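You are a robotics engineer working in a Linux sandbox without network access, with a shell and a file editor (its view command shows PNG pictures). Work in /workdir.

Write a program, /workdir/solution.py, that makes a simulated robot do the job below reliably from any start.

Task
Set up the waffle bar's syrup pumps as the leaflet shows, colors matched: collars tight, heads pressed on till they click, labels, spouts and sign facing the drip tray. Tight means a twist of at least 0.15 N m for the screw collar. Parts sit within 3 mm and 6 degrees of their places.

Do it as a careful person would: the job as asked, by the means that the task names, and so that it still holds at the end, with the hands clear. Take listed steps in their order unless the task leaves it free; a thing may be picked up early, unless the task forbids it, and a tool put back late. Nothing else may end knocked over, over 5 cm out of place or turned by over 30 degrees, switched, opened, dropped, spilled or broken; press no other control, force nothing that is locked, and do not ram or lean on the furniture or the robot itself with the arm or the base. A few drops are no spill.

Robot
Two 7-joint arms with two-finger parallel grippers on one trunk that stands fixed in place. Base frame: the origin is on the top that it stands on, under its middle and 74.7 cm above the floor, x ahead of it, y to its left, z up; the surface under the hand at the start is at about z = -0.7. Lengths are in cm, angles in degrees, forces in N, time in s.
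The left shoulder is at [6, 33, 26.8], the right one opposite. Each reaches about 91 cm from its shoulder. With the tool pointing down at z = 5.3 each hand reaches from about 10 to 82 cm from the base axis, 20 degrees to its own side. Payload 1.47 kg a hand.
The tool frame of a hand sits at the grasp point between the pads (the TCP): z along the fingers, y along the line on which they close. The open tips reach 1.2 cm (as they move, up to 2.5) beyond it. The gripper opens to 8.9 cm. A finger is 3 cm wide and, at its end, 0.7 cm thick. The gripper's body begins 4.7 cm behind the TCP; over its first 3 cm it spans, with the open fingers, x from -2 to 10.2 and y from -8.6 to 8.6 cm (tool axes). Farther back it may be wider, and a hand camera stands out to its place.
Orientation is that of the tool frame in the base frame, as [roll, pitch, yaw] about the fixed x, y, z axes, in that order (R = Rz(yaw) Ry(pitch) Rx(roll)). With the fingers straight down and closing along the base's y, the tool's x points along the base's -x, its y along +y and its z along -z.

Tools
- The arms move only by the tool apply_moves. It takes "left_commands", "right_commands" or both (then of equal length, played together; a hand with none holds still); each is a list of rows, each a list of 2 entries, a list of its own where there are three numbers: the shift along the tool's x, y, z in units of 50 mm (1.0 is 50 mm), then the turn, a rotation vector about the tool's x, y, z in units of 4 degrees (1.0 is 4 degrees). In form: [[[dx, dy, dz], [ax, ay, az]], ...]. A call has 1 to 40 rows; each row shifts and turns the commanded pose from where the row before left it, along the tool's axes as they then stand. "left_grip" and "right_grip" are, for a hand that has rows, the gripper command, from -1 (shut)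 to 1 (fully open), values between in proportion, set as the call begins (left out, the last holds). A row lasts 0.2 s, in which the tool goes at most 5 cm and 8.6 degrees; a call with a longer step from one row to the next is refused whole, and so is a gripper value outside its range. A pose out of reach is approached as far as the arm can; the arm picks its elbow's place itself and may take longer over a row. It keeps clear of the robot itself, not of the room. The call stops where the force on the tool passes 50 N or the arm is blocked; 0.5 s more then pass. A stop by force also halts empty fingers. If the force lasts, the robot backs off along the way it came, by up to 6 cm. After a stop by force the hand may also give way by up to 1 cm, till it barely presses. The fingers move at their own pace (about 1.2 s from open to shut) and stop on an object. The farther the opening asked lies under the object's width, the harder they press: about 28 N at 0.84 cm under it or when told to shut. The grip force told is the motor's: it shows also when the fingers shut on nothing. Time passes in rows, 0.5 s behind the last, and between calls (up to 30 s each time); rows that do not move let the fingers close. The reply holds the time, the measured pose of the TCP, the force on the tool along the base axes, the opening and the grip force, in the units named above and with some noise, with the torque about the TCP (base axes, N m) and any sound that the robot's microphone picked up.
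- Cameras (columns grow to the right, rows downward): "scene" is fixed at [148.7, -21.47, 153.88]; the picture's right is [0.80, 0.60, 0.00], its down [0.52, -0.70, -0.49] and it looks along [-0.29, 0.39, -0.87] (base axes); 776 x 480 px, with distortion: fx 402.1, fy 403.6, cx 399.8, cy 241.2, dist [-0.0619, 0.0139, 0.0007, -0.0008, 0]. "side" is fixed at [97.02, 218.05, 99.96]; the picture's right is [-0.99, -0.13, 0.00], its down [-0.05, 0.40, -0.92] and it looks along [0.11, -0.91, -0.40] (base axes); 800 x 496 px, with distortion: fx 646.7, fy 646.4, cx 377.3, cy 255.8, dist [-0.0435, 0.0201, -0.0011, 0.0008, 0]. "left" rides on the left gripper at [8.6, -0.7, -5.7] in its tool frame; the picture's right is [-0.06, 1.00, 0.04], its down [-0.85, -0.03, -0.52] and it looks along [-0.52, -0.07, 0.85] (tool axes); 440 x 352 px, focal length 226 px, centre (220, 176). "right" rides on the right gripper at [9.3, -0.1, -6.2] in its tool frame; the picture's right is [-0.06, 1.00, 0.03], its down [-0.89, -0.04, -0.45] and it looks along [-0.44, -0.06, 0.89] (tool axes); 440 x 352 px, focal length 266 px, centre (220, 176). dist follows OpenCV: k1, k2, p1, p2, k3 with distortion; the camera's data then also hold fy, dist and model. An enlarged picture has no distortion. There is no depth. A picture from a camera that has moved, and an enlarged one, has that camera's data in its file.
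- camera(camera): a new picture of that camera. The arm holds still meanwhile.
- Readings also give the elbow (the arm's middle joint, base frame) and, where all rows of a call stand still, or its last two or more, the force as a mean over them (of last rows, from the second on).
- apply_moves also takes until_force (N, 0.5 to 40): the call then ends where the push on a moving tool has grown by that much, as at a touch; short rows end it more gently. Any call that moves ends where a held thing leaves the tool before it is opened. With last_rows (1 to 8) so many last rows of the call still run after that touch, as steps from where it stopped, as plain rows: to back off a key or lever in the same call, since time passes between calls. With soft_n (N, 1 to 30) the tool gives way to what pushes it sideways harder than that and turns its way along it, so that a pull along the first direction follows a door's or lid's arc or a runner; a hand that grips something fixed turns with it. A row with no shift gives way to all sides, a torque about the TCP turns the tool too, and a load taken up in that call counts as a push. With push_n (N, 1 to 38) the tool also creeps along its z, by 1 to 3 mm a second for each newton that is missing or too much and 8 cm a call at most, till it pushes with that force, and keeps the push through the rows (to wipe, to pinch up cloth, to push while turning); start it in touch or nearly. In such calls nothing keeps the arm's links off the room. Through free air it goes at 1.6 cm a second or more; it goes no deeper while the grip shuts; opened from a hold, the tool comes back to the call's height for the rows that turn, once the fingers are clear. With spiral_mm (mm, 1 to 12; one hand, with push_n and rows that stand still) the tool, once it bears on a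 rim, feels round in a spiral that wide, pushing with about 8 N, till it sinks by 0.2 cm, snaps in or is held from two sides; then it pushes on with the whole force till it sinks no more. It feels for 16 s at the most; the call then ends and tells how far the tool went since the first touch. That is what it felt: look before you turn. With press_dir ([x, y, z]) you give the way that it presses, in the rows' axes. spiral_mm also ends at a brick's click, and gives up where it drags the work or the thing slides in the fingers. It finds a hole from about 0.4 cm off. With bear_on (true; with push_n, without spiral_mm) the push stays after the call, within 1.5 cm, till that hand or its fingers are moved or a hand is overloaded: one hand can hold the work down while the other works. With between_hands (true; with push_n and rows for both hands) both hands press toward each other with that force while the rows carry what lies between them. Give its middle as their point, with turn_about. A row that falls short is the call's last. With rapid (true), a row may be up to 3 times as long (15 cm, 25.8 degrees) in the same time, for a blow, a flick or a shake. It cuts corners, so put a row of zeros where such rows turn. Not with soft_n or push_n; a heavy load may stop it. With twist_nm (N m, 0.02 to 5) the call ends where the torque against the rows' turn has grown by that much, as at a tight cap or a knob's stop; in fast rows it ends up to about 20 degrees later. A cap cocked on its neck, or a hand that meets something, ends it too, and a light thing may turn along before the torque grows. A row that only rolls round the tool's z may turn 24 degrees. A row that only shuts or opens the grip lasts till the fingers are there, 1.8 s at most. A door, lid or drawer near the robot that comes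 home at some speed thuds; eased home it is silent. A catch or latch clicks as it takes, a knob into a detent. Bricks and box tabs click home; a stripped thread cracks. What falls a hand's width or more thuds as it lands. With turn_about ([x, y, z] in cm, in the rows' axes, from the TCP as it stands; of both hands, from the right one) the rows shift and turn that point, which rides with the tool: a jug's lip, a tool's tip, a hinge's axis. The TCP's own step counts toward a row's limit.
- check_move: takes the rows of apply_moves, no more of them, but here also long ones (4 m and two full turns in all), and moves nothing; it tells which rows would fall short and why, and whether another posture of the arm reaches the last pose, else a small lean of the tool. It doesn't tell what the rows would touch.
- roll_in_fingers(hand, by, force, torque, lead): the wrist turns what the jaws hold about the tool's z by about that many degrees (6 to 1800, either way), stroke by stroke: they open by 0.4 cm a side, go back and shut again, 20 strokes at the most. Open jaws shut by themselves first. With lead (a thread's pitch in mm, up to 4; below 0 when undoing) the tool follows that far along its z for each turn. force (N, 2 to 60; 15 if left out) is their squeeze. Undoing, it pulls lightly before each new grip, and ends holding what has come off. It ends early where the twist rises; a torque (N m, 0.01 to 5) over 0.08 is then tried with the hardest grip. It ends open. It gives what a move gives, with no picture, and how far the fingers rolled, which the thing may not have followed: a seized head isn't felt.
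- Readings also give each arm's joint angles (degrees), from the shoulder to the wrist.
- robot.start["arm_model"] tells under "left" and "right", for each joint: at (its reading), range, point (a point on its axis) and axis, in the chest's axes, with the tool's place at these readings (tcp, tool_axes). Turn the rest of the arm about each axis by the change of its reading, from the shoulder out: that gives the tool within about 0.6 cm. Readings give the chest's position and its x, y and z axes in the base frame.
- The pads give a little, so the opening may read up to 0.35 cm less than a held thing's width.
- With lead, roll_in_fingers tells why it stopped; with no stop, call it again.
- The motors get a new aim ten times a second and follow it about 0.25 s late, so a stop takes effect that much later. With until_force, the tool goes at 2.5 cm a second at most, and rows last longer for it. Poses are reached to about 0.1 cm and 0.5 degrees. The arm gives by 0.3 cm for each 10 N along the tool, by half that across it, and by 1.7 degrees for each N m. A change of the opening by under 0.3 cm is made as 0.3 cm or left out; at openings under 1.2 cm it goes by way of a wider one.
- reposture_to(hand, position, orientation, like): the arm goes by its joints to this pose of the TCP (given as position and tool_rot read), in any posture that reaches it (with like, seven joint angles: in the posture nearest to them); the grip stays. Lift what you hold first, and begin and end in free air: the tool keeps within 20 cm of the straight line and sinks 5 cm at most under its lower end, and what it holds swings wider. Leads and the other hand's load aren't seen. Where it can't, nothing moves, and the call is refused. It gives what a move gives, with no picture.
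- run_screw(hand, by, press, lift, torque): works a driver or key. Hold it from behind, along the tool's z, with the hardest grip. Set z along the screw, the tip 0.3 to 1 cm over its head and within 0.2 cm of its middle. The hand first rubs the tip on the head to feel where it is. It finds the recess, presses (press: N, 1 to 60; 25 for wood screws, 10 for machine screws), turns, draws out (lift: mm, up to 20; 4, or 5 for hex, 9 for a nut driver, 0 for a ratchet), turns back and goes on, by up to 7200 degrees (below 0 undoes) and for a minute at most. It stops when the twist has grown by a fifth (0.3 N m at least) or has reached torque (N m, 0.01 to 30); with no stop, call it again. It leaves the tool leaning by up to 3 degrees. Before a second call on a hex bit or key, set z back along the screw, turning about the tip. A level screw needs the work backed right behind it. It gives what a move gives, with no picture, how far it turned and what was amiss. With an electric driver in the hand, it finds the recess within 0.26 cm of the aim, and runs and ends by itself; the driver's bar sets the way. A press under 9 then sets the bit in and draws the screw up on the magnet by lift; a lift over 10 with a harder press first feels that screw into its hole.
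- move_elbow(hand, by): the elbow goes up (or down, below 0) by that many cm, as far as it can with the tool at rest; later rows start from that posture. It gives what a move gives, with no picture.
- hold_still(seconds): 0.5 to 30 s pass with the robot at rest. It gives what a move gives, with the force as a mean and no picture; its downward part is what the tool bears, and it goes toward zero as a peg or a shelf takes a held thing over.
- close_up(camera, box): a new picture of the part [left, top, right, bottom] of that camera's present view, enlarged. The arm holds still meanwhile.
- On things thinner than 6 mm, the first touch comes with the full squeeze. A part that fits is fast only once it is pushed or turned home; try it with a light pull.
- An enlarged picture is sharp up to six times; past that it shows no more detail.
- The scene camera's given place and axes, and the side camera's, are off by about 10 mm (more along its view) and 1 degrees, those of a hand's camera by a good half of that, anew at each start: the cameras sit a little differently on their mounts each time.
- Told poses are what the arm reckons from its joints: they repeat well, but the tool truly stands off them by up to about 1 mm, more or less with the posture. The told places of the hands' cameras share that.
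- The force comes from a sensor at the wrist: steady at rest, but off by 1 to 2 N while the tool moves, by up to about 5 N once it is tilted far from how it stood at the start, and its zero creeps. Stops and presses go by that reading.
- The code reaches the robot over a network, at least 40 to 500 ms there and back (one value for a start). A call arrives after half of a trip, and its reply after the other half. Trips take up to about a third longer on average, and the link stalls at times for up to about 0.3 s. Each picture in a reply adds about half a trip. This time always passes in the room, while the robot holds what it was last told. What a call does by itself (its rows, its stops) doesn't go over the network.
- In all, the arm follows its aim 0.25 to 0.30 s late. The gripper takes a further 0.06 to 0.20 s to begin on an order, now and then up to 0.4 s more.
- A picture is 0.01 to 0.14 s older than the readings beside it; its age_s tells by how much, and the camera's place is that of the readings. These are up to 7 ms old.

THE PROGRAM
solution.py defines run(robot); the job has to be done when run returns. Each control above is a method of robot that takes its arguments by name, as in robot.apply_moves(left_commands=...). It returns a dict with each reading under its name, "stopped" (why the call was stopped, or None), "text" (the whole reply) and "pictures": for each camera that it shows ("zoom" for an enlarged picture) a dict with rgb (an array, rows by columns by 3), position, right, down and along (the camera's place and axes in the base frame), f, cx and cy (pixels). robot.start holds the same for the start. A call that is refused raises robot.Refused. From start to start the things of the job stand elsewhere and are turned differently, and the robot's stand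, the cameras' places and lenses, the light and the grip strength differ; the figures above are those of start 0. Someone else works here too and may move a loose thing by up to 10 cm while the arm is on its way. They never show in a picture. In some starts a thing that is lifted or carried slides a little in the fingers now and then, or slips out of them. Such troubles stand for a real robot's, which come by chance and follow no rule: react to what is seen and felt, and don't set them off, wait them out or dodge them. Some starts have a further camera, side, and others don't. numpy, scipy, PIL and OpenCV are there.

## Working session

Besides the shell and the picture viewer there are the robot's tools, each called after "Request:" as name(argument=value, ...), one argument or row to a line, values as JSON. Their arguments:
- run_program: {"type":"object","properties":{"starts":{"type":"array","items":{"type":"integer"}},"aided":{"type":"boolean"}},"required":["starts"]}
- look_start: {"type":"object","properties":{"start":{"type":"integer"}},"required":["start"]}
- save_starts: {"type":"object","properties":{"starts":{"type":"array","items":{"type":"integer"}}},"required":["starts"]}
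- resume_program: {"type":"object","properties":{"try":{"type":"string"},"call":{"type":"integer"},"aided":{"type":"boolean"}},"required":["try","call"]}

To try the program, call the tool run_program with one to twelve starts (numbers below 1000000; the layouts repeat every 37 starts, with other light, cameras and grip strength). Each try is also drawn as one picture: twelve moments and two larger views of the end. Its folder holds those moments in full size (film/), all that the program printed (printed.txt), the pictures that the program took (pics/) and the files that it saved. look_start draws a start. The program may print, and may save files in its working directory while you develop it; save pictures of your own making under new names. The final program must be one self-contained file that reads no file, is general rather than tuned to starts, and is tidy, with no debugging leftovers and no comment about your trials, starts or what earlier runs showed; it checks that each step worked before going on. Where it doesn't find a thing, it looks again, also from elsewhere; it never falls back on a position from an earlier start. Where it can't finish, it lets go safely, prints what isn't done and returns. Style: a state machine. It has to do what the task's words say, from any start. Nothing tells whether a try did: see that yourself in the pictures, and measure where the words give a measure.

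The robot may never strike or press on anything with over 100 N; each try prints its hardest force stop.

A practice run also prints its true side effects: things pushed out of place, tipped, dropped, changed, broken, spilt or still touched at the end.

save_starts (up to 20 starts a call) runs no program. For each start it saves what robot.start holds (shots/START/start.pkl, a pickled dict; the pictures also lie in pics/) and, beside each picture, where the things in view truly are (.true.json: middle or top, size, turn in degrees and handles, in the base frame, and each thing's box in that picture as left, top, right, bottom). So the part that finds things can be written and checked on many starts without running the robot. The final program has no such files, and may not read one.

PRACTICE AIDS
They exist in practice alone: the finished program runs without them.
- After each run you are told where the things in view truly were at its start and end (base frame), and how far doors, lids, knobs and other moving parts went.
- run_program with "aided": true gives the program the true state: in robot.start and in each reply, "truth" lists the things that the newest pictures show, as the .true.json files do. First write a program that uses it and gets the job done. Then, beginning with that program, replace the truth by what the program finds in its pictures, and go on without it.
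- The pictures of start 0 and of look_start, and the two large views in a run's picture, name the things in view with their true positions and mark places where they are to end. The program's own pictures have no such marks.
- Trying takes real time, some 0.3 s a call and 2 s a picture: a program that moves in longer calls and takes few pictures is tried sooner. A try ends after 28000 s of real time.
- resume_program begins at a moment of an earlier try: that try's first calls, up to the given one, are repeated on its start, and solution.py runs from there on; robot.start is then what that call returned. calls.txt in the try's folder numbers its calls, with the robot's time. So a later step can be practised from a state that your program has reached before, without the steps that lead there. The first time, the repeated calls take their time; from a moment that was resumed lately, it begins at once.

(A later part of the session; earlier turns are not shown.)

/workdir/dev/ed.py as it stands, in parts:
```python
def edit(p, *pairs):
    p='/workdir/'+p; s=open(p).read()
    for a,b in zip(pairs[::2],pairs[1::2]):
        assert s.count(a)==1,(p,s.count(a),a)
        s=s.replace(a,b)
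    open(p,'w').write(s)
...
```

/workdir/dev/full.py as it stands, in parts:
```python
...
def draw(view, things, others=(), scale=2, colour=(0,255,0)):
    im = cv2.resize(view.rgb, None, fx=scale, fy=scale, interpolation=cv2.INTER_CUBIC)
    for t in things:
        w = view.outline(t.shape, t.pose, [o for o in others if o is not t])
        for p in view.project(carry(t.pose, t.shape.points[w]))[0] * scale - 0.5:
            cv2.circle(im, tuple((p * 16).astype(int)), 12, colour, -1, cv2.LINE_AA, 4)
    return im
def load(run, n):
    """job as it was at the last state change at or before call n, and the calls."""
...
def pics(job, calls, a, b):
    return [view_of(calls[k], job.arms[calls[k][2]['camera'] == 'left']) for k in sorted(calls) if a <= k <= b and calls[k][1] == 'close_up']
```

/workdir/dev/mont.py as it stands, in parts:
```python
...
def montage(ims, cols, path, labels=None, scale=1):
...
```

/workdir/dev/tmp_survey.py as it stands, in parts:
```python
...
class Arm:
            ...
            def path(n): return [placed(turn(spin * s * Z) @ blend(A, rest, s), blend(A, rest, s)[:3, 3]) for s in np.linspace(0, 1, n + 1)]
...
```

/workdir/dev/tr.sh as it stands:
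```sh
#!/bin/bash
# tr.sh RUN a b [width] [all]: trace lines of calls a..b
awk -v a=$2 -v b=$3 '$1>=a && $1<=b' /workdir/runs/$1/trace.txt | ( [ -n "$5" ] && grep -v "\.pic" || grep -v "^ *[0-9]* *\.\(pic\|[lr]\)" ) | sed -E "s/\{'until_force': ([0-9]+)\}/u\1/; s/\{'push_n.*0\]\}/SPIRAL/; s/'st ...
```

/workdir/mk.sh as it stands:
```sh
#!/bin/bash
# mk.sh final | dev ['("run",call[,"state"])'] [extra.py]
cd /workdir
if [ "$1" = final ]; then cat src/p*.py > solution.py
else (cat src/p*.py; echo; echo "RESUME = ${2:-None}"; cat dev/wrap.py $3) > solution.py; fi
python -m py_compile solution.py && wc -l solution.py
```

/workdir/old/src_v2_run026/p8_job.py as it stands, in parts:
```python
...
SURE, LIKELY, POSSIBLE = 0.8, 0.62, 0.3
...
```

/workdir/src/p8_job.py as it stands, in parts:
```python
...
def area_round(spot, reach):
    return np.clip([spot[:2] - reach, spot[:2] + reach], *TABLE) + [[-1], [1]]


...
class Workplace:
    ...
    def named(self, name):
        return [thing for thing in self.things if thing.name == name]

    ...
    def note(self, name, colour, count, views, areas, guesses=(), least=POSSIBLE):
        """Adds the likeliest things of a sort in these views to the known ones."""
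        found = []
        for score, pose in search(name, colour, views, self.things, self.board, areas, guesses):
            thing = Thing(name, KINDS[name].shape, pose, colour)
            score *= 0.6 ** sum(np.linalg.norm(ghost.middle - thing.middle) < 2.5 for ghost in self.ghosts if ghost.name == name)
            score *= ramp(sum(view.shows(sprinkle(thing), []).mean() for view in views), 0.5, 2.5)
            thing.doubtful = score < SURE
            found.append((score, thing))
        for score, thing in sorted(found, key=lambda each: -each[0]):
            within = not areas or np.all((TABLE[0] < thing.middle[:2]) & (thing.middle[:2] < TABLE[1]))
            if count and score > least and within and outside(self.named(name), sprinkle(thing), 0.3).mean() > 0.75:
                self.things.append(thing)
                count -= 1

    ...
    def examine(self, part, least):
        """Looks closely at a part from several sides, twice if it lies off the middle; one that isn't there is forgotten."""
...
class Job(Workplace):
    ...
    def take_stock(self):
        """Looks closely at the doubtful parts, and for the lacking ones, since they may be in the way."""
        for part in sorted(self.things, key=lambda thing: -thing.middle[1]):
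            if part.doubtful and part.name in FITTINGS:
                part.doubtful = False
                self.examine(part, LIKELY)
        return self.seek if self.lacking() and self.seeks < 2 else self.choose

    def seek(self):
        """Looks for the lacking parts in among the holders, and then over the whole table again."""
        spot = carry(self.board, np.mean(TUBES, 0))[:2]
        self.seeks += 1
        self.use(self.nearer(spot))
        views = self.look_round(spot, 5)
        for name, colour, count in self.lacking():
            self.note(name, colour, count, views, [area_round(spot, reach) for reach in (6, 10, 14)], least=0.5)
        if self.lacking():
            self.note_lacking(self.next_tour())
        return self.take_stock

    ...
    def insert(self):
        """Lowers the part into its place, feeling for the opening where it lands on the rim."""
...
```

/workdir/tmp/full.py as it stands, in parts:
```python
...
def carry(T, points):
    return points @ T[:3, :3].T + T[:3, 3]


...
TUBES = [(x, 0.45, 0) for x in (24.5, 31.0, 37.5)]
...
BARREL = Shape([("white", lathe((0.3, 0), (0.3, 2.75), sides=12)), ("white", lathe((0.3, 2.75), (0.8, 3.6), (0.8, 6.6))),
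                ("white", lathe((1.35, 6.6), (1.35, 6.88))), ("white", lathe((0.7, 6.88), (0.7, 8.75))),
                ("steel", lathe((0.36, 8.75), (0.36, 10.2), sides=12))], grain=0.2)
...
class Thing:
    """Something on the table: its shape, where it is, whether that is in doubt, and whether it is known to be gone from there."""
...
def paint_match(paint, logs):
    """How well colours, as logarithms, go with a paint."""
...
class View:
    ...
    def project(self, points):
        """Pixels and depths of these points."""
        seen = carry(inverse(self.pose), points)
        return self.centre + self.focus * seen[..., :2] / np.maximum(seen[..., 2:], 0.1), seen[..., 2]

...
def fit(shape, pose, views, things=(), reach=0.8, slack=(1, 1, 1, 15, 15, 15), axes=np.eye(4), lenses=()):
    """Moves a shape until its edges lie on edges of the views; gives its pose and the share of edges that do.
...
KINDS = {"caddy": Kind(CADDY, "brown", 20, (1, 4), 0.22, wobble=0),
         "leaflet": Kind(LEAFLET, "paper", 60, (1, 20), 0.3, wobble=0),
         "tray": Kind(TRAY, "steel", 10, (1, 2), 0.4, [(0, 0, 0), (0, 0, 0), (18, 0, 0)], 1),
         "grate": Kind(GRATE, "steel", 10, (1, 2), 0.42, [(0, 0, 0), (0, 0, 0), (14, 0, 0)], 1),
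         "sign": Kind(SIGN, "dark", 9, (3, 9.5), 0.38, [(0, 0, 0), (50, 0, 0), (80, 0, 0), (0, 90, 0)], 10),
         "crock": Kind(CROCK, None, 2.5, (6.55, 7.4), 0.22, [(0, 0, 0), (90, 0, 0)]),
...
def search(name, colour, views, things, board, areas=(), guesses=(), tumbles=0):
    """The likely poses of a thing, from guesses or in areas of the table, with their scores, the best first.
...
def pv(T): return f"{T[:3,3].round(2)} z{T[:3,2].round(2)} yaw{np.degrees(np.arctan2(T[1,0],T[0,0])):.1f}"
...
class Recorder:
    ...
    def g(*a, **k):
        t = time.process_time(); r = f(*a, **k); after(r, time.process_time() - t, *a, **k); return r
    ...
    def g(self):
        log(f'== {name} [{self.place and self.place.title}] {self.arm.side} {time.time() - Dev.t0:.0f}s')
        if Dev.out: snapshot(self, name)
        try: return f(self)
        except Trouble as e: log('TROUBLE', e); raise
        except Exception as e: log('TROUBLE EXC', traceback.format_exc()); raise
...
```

```bash
cd /workdir; cp -r src old/src_v2_run028; python dev/sum.py '028*' 16; dev/tr.sh 028_start241 34 70 | head -30;  dev/tr.sh 028_start241 300 420 | grep -A30 "red barrel" | head -50
```

```text
# 028_start235 The syrup pumps are set up. mem 252 calls 700 pics 204 real 2445s cpu 166s
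    100 grate: spiral
    120 orange crock/pick:  the part is not where it was
    154 orange crock: spiral
    185 blue crock:  SLID 0.22 0.76 vs grasp [-0.02  0.    0.69] [ 0.1 -0.5  0.1] ERR[-0.09 -0.   -0.06] tilt 0.5/0 yaw 88.0
    193 blue crock: spiral
    254 orange barrel: put_down
    280 orange barrel/carry_over: REFUSED . ] [23. 35.  8. 82. 56. 91. 59.] it found no way there; nothing moved
    683 sign: spiral
# 028_start239 The syrup pumps are set up. mem 253 calls 680 pics 196 real 2600s cpu 175s
    133 orange crock: spiral
    167 blue crock: spiral
    207 red crock: spiral
    234 orange barrel: put_down
    663 sign: spiral
# 028_start241 Not done: red pump's barrel, orange pump's collar, blue pump's collar, red pump's collar, orange pump's head, blue pump's head, red pump's head, sign. mem 300 calls 690 pics 292 real 2671s cpu 556s
    49 None: seek
    66 None: seek
    175 grate: spiral
    240 blue crock:  SLID 0.21 0.85 vs grasp [-0.04  0.    0.69] [-0.1  0.4 -0.1] ERR[-0.02 -0.04 -0.  ] tilt 0.4/0 yaw 96.0
    312 orange barrel:  SLID 0.36 0.49 vs grasp [-0.03  0.04  0.03] [ 0.   0.2 -1.1] ERR[-0.13  0.08  0.07] tilt 1.1/2 yaw -74.0
    363 red barrel: seek
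    413 red barrel: seek
    463 red barrel: seek
    507 red barrel: seek
    557 red barrel: seek
    639 red barrel: seek
# 028_start246 The syrup pumps are set up. mem 251 calls 649 pics 188 real 2288s cpu 142s
    101 grate: spiral
    543 blue head/press: {'stopped': 'the force on the tool passed its limit at 50 N (the readings are from after the stop)', 'heard': 'snap'}
# 028_start248 The syrup pumps are set up. mem 253 calls 686 pics 202 real 2501s cpu 164s
    64 tray:  SLID 0.31 0.56 vs grasp [0.03 0.01 0.69] [-0.  -0.8 -0.3] ERR[-0.05  0.1   0.24] tilt 0.6/5 yaw -93.0
    72 tray: spiral
    106 grate: spiral
    341 orange collar: spiral
    368 blue collar/pick:  the part is not where it was
    407 blue collar: spiral
    573 blue head/press: {'stopped': 'the force on the tool passed its limit at 50 N (the readings are from after the stop)', 'heard': 'snap'}
    662 sign:  SLID 0.54 0.68 vs grasp [0.02 0.01 0.78] [ 0.2  0.5 -0.4] ERR[ 0.02  0.04 -0.18] tilt 0.6/0 yaw 87.0
# 028_start251 The syrup pumps are set up. mem 252 calls 748 pics 217 real 2527s cpu 162s
    94 grate/carry_over: {'stopped': 'the held thing left the tool', 'heard': 'thud', 'stopped (right hand)': 'the held thing left the tool'}
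    94 grate/carry_over:  the part slipped out of the fingers
    128 grate: spiral
    154 orange crock/pick: {'stopped': 'the held thing left the tool'}
    154 orange crock/pick:  the part slipped out of the fingers
    218 blue crock:  SLID 0.23 0.81 vs grasp [0.02 0.   0.33] [0.  0.2 0. ] ERR[0.03 0.01 0.02] tilt 0.2/0 yaw 90.0
    259 red crock: spiral
    320 blue barrel/carry_over: REFUSED 7.  12.   3. 116.  56.  75.  54.] it found no way there; nothing moved
    569 blue head/carry_over: {'stopped': 'the held thing left the tool', 'heard': 'thud', 'stopped (left hand)': 'the held thing left the tool'}
    569 blue head/carry_over:  the part slipped out of the fingers
    595 blue head: hand_over
    731 sign: spiral
# 028_start252 The syrup pumps are set up. mem 250 calls 614 pics 188 real 2250s cpu 139s
    597 sign: spiral
# 028_start253 The syrup pumps are set up. mem 252 calls 701 pics 201 real 2661s cpu 163s
    100 grate: spiral
    260 blue barrel: put_down
    427 red collar/pick:  the part is not where it was
    684 sign: spiral
# 028_start254 The syrup pumps are set up. mem 253 calls 646 pics 192 real 2498s cpu 169s
    124 orange crock:  SLID 0.63 0.74 vs grasp [-0.09  0.   -0.17] [ 0.  -0.4 -0.3] ERR[ 0.02 -0.02  0.2 ] tilt 0.5/0 yaw 89.0
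    195 red crock:  SLID 0.16 0.9 vs grasp [0.08 0.   1.14] [-0.   1.   0.1] ERR[ 0.01  0.05 -0.07] tilt 1.0/1 yaw 88.0
    203 red crock: spiral
    269 blue barrel:  SLID 0.13 0.62 vs grasp [-0.04 -0.01 -0.17] [-0.   1.6 -0.2] ERR[0.04 0.02 0.06] tilt 1.3/2 yaw -37.0
    629 sign: spiral
# 028_start255 The syrup pumps are set up. mem 251 calls 659 pics 196 real 2396s cpu 140s
    94 grate: spiral
    128 orange crock: spiral
    159 blue crock:  SLID 0.21 0.67 vs grasp [ 0.15 -0.    0.5 ] [-0.2 -0.9  0.5] ERR[-0.05 -0.08 -0.05] tilt 1.0/1 yaw 89.0
    167 blue crock: spiral
    194 red crock/carry_over: {'stopped': 'the held thing left the tool'}
    194 red crock/carry_over:  the part slipped out of the fingers
    642 sign: spiral
# 028_start257 The syrup pumps are set up. mem 253 calls 682 pics 203 real 2729s cpu 187s
    100 grate: spiral
    164 blue crock:  SLID 0.22 0.84 vs grasp [0.01 0.01 0.47] [ 0.2  0.3 -0.1] ERR[ 0.01  0.02 -0.  ] tilt 0.5/0 yaw 96.0
    205 red crock: spiral
    237 orange barrel:  SLID 0.24 0.51 vs grasp [0.07 0.04 0.01] [ 0.1 -1.5 -1.6] ERR[0.12 0.17 0.1 ] tilt 2.2/3 yaw -11.0
    270 blue barrel/carry_over: {'stopped': 'the held thing left the tool', 'heard': 'thud, thud'}
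    270 blue barrel/carry_over:  the part slipped out of the fingers
    600 red head:  SLID 0.21 0.41 vs grasp [ 0.01  0.01 -0.18] [-0.  -1.1 -0.6] ERR[ 0.11 -0.04 -0.04] tilt 1.2/1 yaw 99.0
# 028_start258 The syrup pumps are set up. mem 253 calls 728 pics 214 real 2725s cpu 168s
    64 tray:  SLID 0.42 0.71 vs grasp [0.02 0.01 0.15] [0. 0. 0.] ERR[ 0.04 -0.1   0.01] tilt 0.1/1 yaw 87.0
    105 grate: spiral
    266 blue barrel: put_down
    360 orange collar/carry_over: {'stopped': 'the held thing left the tool'}
    360 orange collar/carry_over:  the part slipped out of the fingers
    509 orange head:  SLID 0.17 0.59 vs grasp [-0.03  0.01 -0.16] [-0.   1.1  6.7] ERR[-0.    0.05 -0.05] tilt 1.1/1 yaw 81.0
    558 blue head/pick:  the part is not where it was
    673 red head/press: {'stopped': 'the force on the tool passed its limit at 50 N (the readings are from after the stop)', 'heard': 'snap'}
    704 sign:  SLID 0.49 0.67 vs grasp [ 0.07 -0.01  0.63] [ 0.  -0.3  0.3] ERR[-0.05  0.01  0.06] tilt 0.2/0 yaw 87.0
 34 search caddy [0.99, 0.5, 0.47, 0.43] [38.94 2.84 -0.32] z[-0. -0. 1.] yaw96.8 ERR[-0.17 -0.68 -0.52] tilt 0.0/0 yaw 97.0 3.5s
 34 fit calibrate 16 share 0.66 [0.22 0.68 0.53] 0.1
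 34 fit calibrate 16 share 0.66 [-0. -0. 0.] 0.0
 34 fit calibrate 16 share 0.66 [0. 0. -0.] 0.0
 34 fit calibrate 16 share 0.66 [-0. 0. -0.] 0.0
 34 fit calibrate 16 share 0.31 [0.19 -0.36 0.68] 0.4
 34 fit calibrate 16 share 0.31 [-0.01 -0.01 -0.05] 0.1
 34 fit calibrate 16 share 0.31 [-0.01 -0. 0.01] 0.1
 34 fit calibrate 16 share 0.32 [0.01 -0.02 0.01] 0.0
 34 fit calibrate 16 share 0.43 [0.12 -0.16 1.02] 4.1
 34 fit calibrate 16 share 0.43 [0. 0. 0.] 0.0
 34 fit calibrate 16 share 0.43 [0. -0. 0.] 0.0
 34 fit calibrate 16 share 0.43 [0. -0. 0.] 0.0
 34 fit calibrate 16 share 0.44 [0.82 -2.36 0.56] 2.9
 34 fit calibrate 16 share 0.47 [0.02 -0.23 -0.06] 0.0
 34 fit calibrate 16 share 0.47 [0. -0. 0.] 0.0
 34 fit calibrate 16 share 0.47 [-0. -0. 0.] 0.0
 34 search leaflet [1.69, 0.8, 0.8, 0.78] [17.32 0.1 -0.28] z[-0. -0. 1.] yaw99.9 5.9s
 34 search sign [0.73] [42.24 -27.84 0.63] z[0. 0. 1.] yaw96.7 ERR[-0.05 -0.04 0.03] tilt 0.1/0 yaw -83.0 0.3s
 34 search grate [1.19, 0.76, 0.67, 0.47] [58.29 11.78 0.34] z[0.01 0.01 1. ] yaw96.5 ERR[-0.01 -0.01 0.14] tilt 0.6/0 yaw 97.0 8.5s
 34 search tray [1.03, 0.76, 0.62, 0.61] [61.67 -17.01 -0.01] z[0.02 0.01 1. ] yaw-83.6 ERR[0.09 -0.01 -0.21] tilt 1.2/0 yaw 97.0 5.0s
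 34 search head red [1.36, 0.68] [56.81 37.7 0.25] z[-0.01 -0.04 1. ] yaw81.3 ERR[0.08 -0.06 0.1 ] tilt 2.5/0 yaw 81.0 2.9s
 34 search head orange [1.04, 0.47, 0.24, 0.17] [47.84 36.29 0.2 ] z[-0.01 -0.01 1. ] yaw71.5 ERR[0.03 0.04 0.06] tilt 0.7/0 yaw 72.0 3.6s
 34 search head blue [1.21, 0.75, 0.15] [43.15 46.3 0.3 ] z[0.06 -0.02 1. ] yaw157.6 ERR[-0.01 0.02 0.14] tilt 3.7/0 yaw 158.0 3.2s
 34 search crock red [1.34, 0.36, 0.35, 0.29] [50.89 -19.79 0.35] z[-0. 0. 1.] yaw96.9 ERR[-0.01 0.03 0.15] tilt 0.3/0 yaw 97.0 4.0s
 34 search crock orange [1.22, 0.47, 0.29, 0.26] [40.1 -17.92 0.29] z[0. -0. 1.] yaw80.2 ERR[0.02 0.06 0.09] tilt 0.3/0 yaw -100.0 4.7s
 34 search crock blue [1.6, 0.41, 0.38, 0.25] [54.18 -37.42 -0.45] z[-0. 0.01 1. ] yaw-121.2 ERR[-0.02 0.01 0.15] tilt 0.5/0 yaw -31.0 2.7s
 34 search collar [1.34, 1.1, 0.41, 0.31] [41.43 27.52 0.3 ] z[0. 0. 1.] yaw84.2 ERR[0.03 0.02 0.1 ] tilt 0.4/0 yaw 101.0 4.0s
 34 search barrel [1.21, 0.92, 0.71, 0.52] [49.84 38.14 0.86] z[-0.31 0.94 0.12] yaw-161.5 ERR[0.04 -0.06 0.16] tilt 83.3/81 yaw -163.0 3.9s
 34 search collar [0.6, 0.43, 0.39, 0.24] [28.9 -15.09 1.16] z[-0.26 -0.17 -0.95] yaw-12.4 ERR[-12.7 -42.73 -0.6 ] tilt 162.0/0 yaw 101.0 3.9s
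 363 == seek [red barrel] left 1485s
 373 search barrel [0.54, 0.16, 0.16, 0.15] [30.78 35.93 0.67] z[0.96 0.24 0.14] yaw107.0 ERR[-0.01 -0.07 0.09] tilt 81.9/81 yaw -67.0 5.3s
 407 search barrel [0.38, 0.36, 0.34, 0.3] [22.88 69.25 1.31] z[-0.99 -0.05 -0.09] yaw-87.0 ERR[-17.89 31.77 -0.44] tilt 95.1/81 yaw -67.0 4.8s
 407 search barrel [0.39, 0.36, 0.25, 0.22] [14.03 72.33 -0.49] z[0.5 -0.76 0.41] yaw29.9 ERR[-19.12 31.25 0.31] tilt 65.6/81 yaw -67.0 4.1s
 407 search barrel [0.74, 0.64, 0.51, 0.51] [43.6 15.21 4.14] z[0.26 -0.89 -0.38] yaw5.0 ERR[5.72 7.18 -6.71] tilt 112.4/0 yaw 117.0 27.4s
 407 == take_stock [red barrel] left 1626s
 413 search barrel [0.2, 0.2, 0.16, 0.13] [49.48 8.57 2.34] z[0.09 0.14 0.99] yaw8.6 ERR[10.76 5.77 -1.53] tilt 9.6/0 yaw 117.0 7.1s
 413 == choose [red barrel] left 1669s
 413 == seek [red barrel] left 1669s
```

```bash
cd /workdir && grep "search \(barrel\|collar\)" runs/028_start241/trace.txt | grep -v "[0-9][0-9]\.[0-9]s" | awk '$1>40' | sed -E 's/  +/ /g' | cut -c1-150 | grep "\[3[0-7]\.[0-9]* 3[5-9]"; cat > dev/t_x.py <<'E'
from dev.full import *
run='028_start241'
job,calls,st=load(run,363); V=pics(job,calls,364,373)
spot=carry(job.board,np.mean(TUBES,0))
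f=search('barrel',None,V,job.things,job.board,[area_round(spot,10)]*2)
p=f[0][1]; print(f[0][0],fit(BARREL,p,V,job.things,0.5)[1],[pv(g.pose) for g in job.ghosts if g.name=='barrel'])
T=[Thing('barrel',BARREL,p)]+job.named('collar')
def crop(im,v,s):
    c=(v.project(T[0].middle)[0]*s).astype(int); h=70*s
    return cv2.resize(np.pad(im,((h,h),(h,h),(0,0)))[c[1]:c[1]+2*h,c[0]:c[0]+2*h],(320,320))
montage([crop(draw(v,T[1:],job.things),v,2) for v in V]+[crop(np.uint8(np.dstack([paint_match('white',v.logs-v.lens.cast)*255]*3)),v,1) for v in V],5,'tmp/m.png',None,1)
E
OMP_NUM_THREADS=1 python -m dev.t_x
```

```text
 60 search barrel [0.51, 0.26, 0.25, 0.2] [30.76 35.93 0.67] z[0.96 0.23 0.14] yaw105.1 ERR[-0.03 -0.07 0.07] tilt 82.1/81 yaw -67.0 4.7s
 66 search barrel [0.43, 0.11, 0.1, 0.09] [30.83 35.95 0.5 ] z[0.96 0.23 0.16] yaw109.8 ERR[ 0.03 -0.06 0.02] tilt 80.8/81 yaw -67.0 7.5s
 76 search barrel [0.24, 0.18, 0.16, 0.15] [31.92 36.34 0.91] z[0.98 0.15 0.15] yaw103.4 ERR[ 1.21 -0.1 0.37] tilt 81.5/81 yaw -67.0 3.4s
 373 search barrel [0.54, 0.16, 0.16, 0.15] [30.78 35.93 0.67] z[0.96 0.24 0.14] yaw107.0 ERR[-0.01 -0.07 0.09] tilt 81.9/81 yaw -67.0 5.3s
 473 search barrel [0.55, 0.22, 0.17, 0.16] [30.8 35.94 0.67] z[0.96 0.23 0.14] yaw103.5 ERR[ 0. -0.07 0.1 ] tilt 81.7/81 yaw -67.0 4.4s
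 517 search barrel [0.39, 0.24, 0.16, 0.16] [30.8 36. 0.77] z[0.97 0.21 0.1 ] yaw102.9 ERR[ 0.05 -0.12 -0.01] tilt 84.1/81 yaw -67.0 5.3s
 649 search barrel [0.59, 0.21, 0.19, 0.16] [30.78 35.9 0.65] z[0.96 0.24 0.14] yaw104.0 ERR[-0.02 -0.08 0.08] tilt 81.8/81 yaw -67.0 4.0s
0.5152559629968634 0.3198535451126045 ['[ 54.8  -36.19   0.58] z[-0.2   0.05  0.98] yaw23.9', '[30.76 35.93  0.67] z[0.96 0.23 0.14] yaw105.1', '[55.62 14.14  1.7 ] z[ 0.28 -0.96 -0.05] yaw16.4']
```

View /workdir/tmp/m.png

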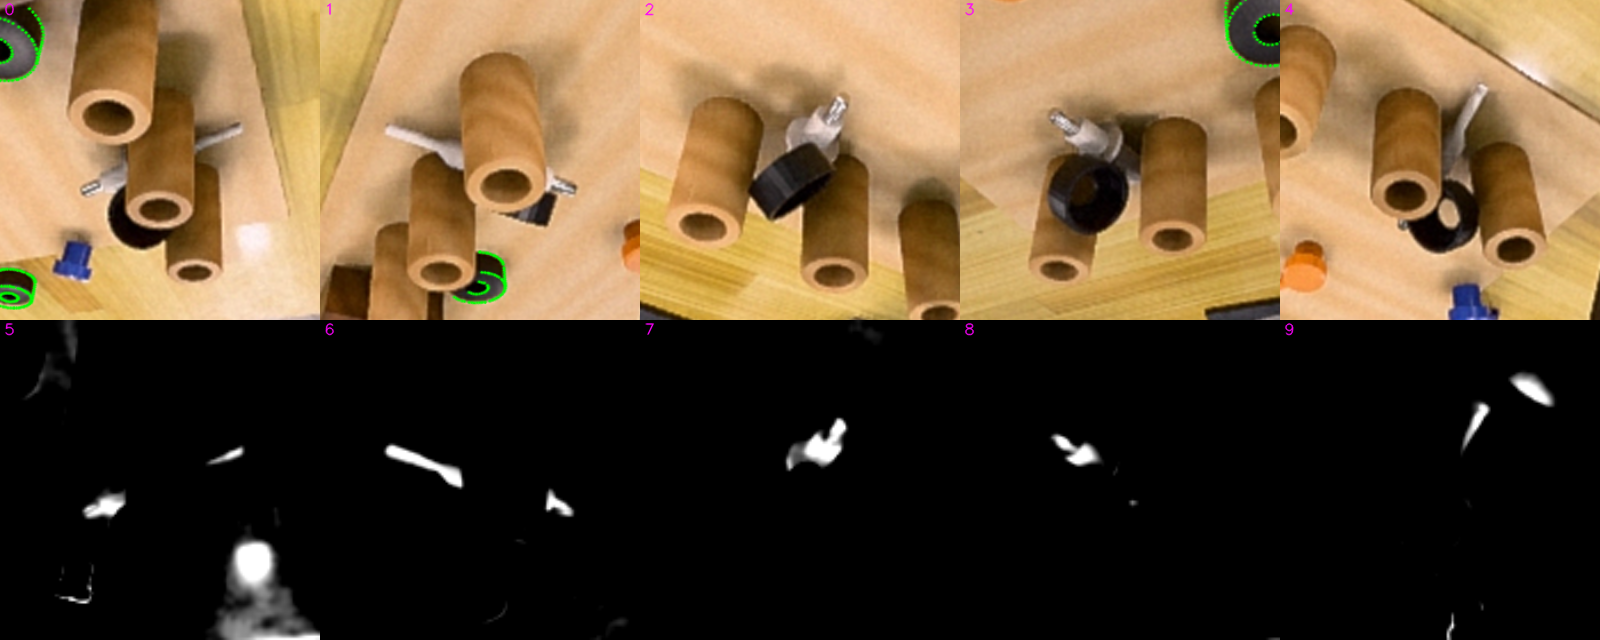

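```bash
cd /workdir && dev/tr.sh 028_start241 34 125 | tail -n +28 | grep -v misfit | cut -c1-150 | head -30; OMP_NUM_THREADS=1 python -m dev.v 028_start241 37 49 49 0.65
```

```text
 34 search collar [1.34, 1.1, 0.41, 0.31] [41.43 27.52 0.3 ] z[0. 0. 1.] yaw84.2 ERR[0.03 0.02 0.1 ] tilt 0.4/0 yaw 101.0 4.0s
 34 search barrel [1.21, 0.92, 0.71, 0.52] [49.84 38.14 0.86] z[-0.31 0.94 0.12] yaw-161.5 ERR[0.04 -0.06 0.16] tilt 83.3/81 yaw -163.0 3.9s
 34 search collar [0.6, 0.43, 0.39, 0.24] [28.9 -15.09 1.16] z[-0.26 -0.17 -0.95] yaw-12.4 ERR[-12.7 -42.73 -0.6 ] tilt 162.0/0 yaw 101.0 3.9s
 34 search barrel [0.33, 0.26, 0.24, 0.22] [60.47 5.02 1.43] z[-0.05 1. 0.04] yaw-177.0 ERR[11.99 -32.89 0.32] tilt 87.9/81 yaw -163.0 4.8s
 34 search collar [1.07, 0.82, 0.58, 0.52] [15.22 -66.04 1.4 ] z[0.53 -0.85 0.01] yaw31.9 ERR[-25.75 -94.22 0.4 ] tilt 89.5/0 yaw 101.0 24.8s
 34 search barrel [0.4, 0.38, 0.37, 0.32] [10. -26.13 1.3 ] z[0.73 0.24 0.64] yaw99.7 ERR[-21.95 -62.12 3.24] tilt 50.5/81 yaw -67.0 20.6s
 34 == read_labels [None] left 503s
 36 == take_stock [None] left 533s
 43 search sign [1.13, 0.18, 0.13, 0.11] [42.27 -27.81 0.62] z[0. 0. 1.] yaw96.1 ERR[-0.02 -0. 0.02] tilt 0.1/0 yaw -83.0 2.3s
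 43 refine sign [42.28 -27.8 0.62] z[0. 0. 1.] yaw96.1 ERR[-0.02 -0. 0.02] tilt 0.0/0 yaw -83.0
 49 search barrel [0.2, 0.16, 0.13, 0.12] [61.96 -35.62 -0.36] z[-0.89 0.11 0.44] yaw-81.5 ERR[21.7 -72.26 0.56] tilt 64.1/81 yaw -67.0 4.9s
 49 == seek [None] right 574s
 60 search barrel [0.51, 0.26, 0.25, 0.2] [30.76 35.93 0.67] z[0.96 0.23 0.14] yaw105.1 ERR[-0.03 -0.07 0.07] tilt 82.1/81 yaw -67.0 4.7s
 60 == take_stock [None] left 612s
 66 search barrel [0.43, 0.11, 0.1, 0.09] [30.83 35.95 0.5 ] z[0.96 0.23 0.16] yaw109.8 ERR[0.03 -0.06 0.02] tilt 80.8/81 yaw -67.0 7.5s
 66 == seek [None] left 640s
 76 search barrel [0.24, 0.18, 0.16, 0.15] [31.92 36.34 0.91] z[0.98 0.15 0.15] yaw103.4 ERR[1.21 -0.1 0.37] tilt 81.5/81 yaw -67.0 3.4s
 110 search barrel [0.26, 0.26, 0.22, 0.2] [59.05 8.39 -0.16] z[-0.15 -0.96 0.24] yaw-4.5 ERR[22.6 -33.7 -0.24] tilt 76.2/81 yaw -67.0 4.1s
 110 search barrel [0.31, 0.26, 0.26, 0.23] [55.03 -36.24 -0.58] z[-0.05 -0.35 0.93] yaw25.2 ERR[19.05 -75.23 2.89] tilt 20.9/81 yaw -67.0 4.0s
 110 search barrel [0.44, 0.43, 0.39, 0.33] [55.62 14.14 1.7 ] z[0.28 -0.96 -0.05] yaw16.4 ERR[8.84 -33.75 0.15] tilt 92.8/81 yaw -163.0 24.3s
 110 == take_stock [None] left 789s
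 116 search barrel [0.47, 0.23, 0.19, 0.18] [59.47 14.73 1.67] z[-0.05 1. -0.06] yaw-175.6 ERR[11. -23.19 0.04] tilt 93.6/81 yaw -163.0 4.6s
 116 == choose [None] left 832s
 116 == locate [tray] left 832s
 123 search tray [1.01, 0.56, 0.45, 0.43] [61.68 -17.03 0.2 ] z[-0. 0. 1.] yaw-83.5 ERR[0.07 -0.03 -0. ] tilt 0.3/0 yaw 97.0 1.5s
 123 refine tray [61.68 -17.02 0.22] z[-0. 0. 1.] yaw-83.4 ERR[0.08 -0.02 0.02] tilt 0.0/0 yaw 97.0
 123 == plan [tray] right 855s
 123 plan_pick right 0.5 [64.22 -16.73 3.5 ] z[0. -0. -1.] yaw96.6 2.49 0.3s
 123 == pick [tray] right 855s
```

View /workdir/tmp/m.png

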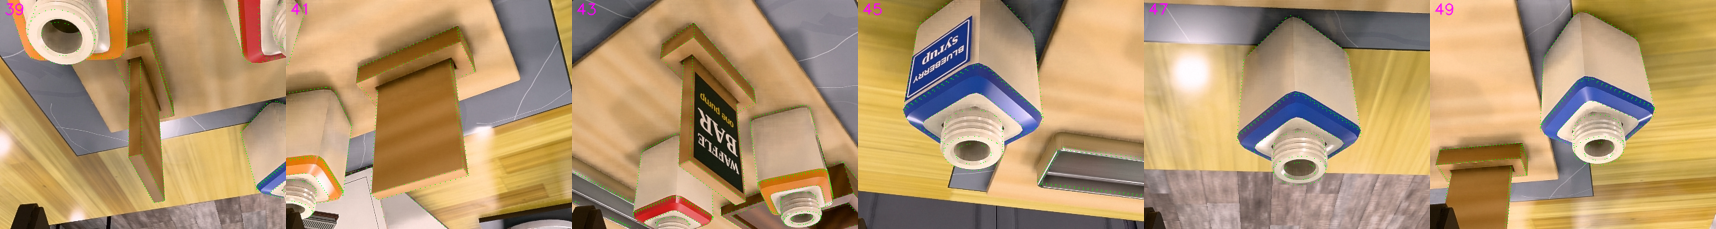

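```bash
cd /workdir && cat > tmp/e.py <<'E'
import sys; sys.path.insert(0,'/workdir')
from dev.ed import *
edit('src/p8_job.py','''            thing = Thing(name, KINDS[name].shape, pose, colour)
''','''            thing = Thing(name, KINDS[name].shape, pose, colour, least < SURE)
''','''            thing.doubtful = score < SURE
''','',
'self.examine(part, LIKELY)','self.examine(part, LIKELY * 0.93 ** self.seeks)',
'least=0.5)','least=0.5 * 0.9 ** self.seeks)')
E
python tmp/e.py; for r in 235 246 252 255; do grep -h -B3 -A3 "spiral_mm" runs/028_start$r/trace.txt | sed -E "s/\{'until_force': ([0-9]+)\}/u\1/; s/\{'push_n.*0\]\}/SPIRAL/; s/'stopped': //; s/  +/ /g; s/ pump's//; s/\[ /[/g" | grep -v "^ *[0-9]* \.[lr]" | cut -c1-260; done
```

```text
 98 == insert [grate] right 543s
 99 !r apply 15 u4 [51.04, -5.05, 4.98] [-179.8, 0.2, 87.8] F [0.3, 0.0, 0.4] w 5.4 {'TOUCH'}
 99 above 0.56
 100 !r apply 4 SPIRAL [51.09, -5.16, 4.46] [-179.8, -1.2, 88.0] F [0.2, 0.0, 0.9] w 5.4 {'it sank and bears again, or is held from two sides', 'the right tool went since the first touch': [0.05, -0.12, -0.53]}
 100 above 0.04
--
 152 == insert [orange crock] right 673s
 153 !r apply 32 u4 [42.77, -12.96, 9.74] [-180.0, 14.8, 87.6] F [0.2, 0.4, -1.8] w 5.4 {'TOUCH'}
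 153 above 2.23
 154 !r apply 4 {'push_n': 10, 'spiral_mm': 4, 'press_dir': [0.26, 0.0, 0.97]} [42.64, -12.91, 7.48] [-179.8, 15.0, 86.9] F [-0.4, -0.5, 0.5] w 5.4 {'it sank and bears again, or is held from two sides', 'the right tool went since the first touch': [-0.11, -0.0
 154 above -0.03
--
 191 == insert [blue crock] right 764s
 192 !r apply 32 u4 [43.13, -4.71, 10.55] [180.0, -0.6, -1.9] F [0.3, -0.3, -1.4] w 5.4 {'TOUCH'}
 192 above 2.35
 193 !r apply 4 SPIRAL [43.08, -4.79, 8.25] [179.8, 0.3, -2.5] F [0.4, 0.2, -1.6] w 5.4 {'it sank and bears again, or is held from two sides', 'the right tool went since the first touch': [-0.03, -0.13, -2.29]}
 193 above 0.05
--
 681 == insert [sign] right 2391s
 682 !r apply 27 u4 [43.68, 12.01, 12.34] [179.8, 0.0, 87.8] F [0.2, -0.4, 0.4] w 0.81 {'TOUCH'}
 682 above 1.67
 683 !r apply 4 SPIRAL [43.77, 11.95, 10.59] [-179.5, 0.1, 88.3] F [0.0, -0.2, 0.9] w 0.81 {'it sank and bears again, or is held from two sides', 'the right tool went since the first touch': [0.06, -0.05, -1.72]}
 683 above -0.08
 99 == insert [grate] left 521s
 100 !l apply 15 u4 [49.07, -1.21, 5.81] [-179.8, 0.1, 89.6] F [-0.1, 0.0, 0.0] w 5.41 {'TOUCH'}
 100 above 0.54
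 101 !l apply 4 SPIRAL [49.2, -0.96, 5.25] [-179.9, -0.4, 89.6] F [-0.1, 0.0, 0.6] w 5.41 {'it sank and bears again, or is held from two sides', 'the left tool went since the first touch': [0.1, 0.25, -0.53]}
 101 above -0.02
 595 == insert [sign] right 2192s
 596 !r apply 27 u4 [43.94, 9.2, 13.32] [-179.9, -0.1, -86.3] F [0.3, -0.1, 1.0] w 0.79 {'TOUCH'}
 596 above 1.73
 597 !r apply 4 SPIRAL [43.93, 9.16, 11.57] [-179.7, 0.1, -85.7] F [0.1, 0.0, 1.6] w 0.79 {'it sank and bears again, or is held from two sides', 'the right tool went since the first touch': [-0.03, -0.07, -1.79]}
 597 above -0.02
 92 == insert [grate] right 541s
 93 !r apply 15 u4 [47.52, -3.59, 5.27] [-180.0, -0.1, 88.8] F [-0.1, -0.5, 1.0] w 5.4 {'TOUCH'}
 93 above 0.58
 94 !r apply 4 SPIRAL [47.61, -3.48, 4.69] [-179.7, 0.1, 88.9] F [0.6, -0.3, 1.3] w 5.4 {'it sank and bears again, or is held from two sides', 'the right tool went since the first touch': [0.09, 0.1, -0.56]}
 94 above 0.0
--
 126 == insert [orange crock] right 622s
 127 !r apply 32 u4 [39.41, -11.88, 10.03] [179.8, 0.0, -0.9] F [0.1, 0.2, -1.7] w 5.4 {'TOUCH'}
 127 above 2.25
 128 !r apply 4 SPIRAL [39.4, -11.93, 7.81] [179.9, 0.1, -1.2] F [0.4, -0.1, -1.7] w 5.4 {'it sank and bears again, or is held from two sides', 'the right tool went since the first touch': [-0.05, -0.1, -2.24]}
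 128 above 0.03
--
 165 == insert [blue crock] right 714s
 166 !r apply 32 u4 [39.58, -3.68, 10.5] [-179.5, 14.0, -90.5] F [0.4, -0.5, -1.8] w 5.4 {'TOUCH'}
 166 above 2.31
 167 !r apply 4 {'push_n': 10, 'spiral_mm': 4, 'press_dir': [0.24, 0.01, 0.97]} [39.5, -3.63, 8.2] [179.9, 14.2, -91.4] F [0.8, -0.3, -1.7] w 5.4 {'it sank and bears again, or is held from two sides', 'the right tool went since the first touch': [-0.1, -0.03, 
 167 above 0.01
--
 640 == insert [sign] right 2275s
 641 !r apply 27 u4 [39.89, 13.35, 12.59] [179.8, 0.1, 88.8] F [0.1, -0.3, -0.6] w 0.8 {'TOUCH'}
 641 above 1.69
 642 !r apply 4 SPIRAL [39.45, 13.06, 10.91] [178.2, -1.0, 89.0] F [8.6, 0.2, 7.5] w 0.8 {'the right tool went since the first touch': [-0.46, -0.26, 0.01]}
 642 above 0.02
```

```bash
cd /workdir && ./mk.sh dev && rm -rf runs/023* runs/024* runs/025*
```

```text
1927 solution.py
```

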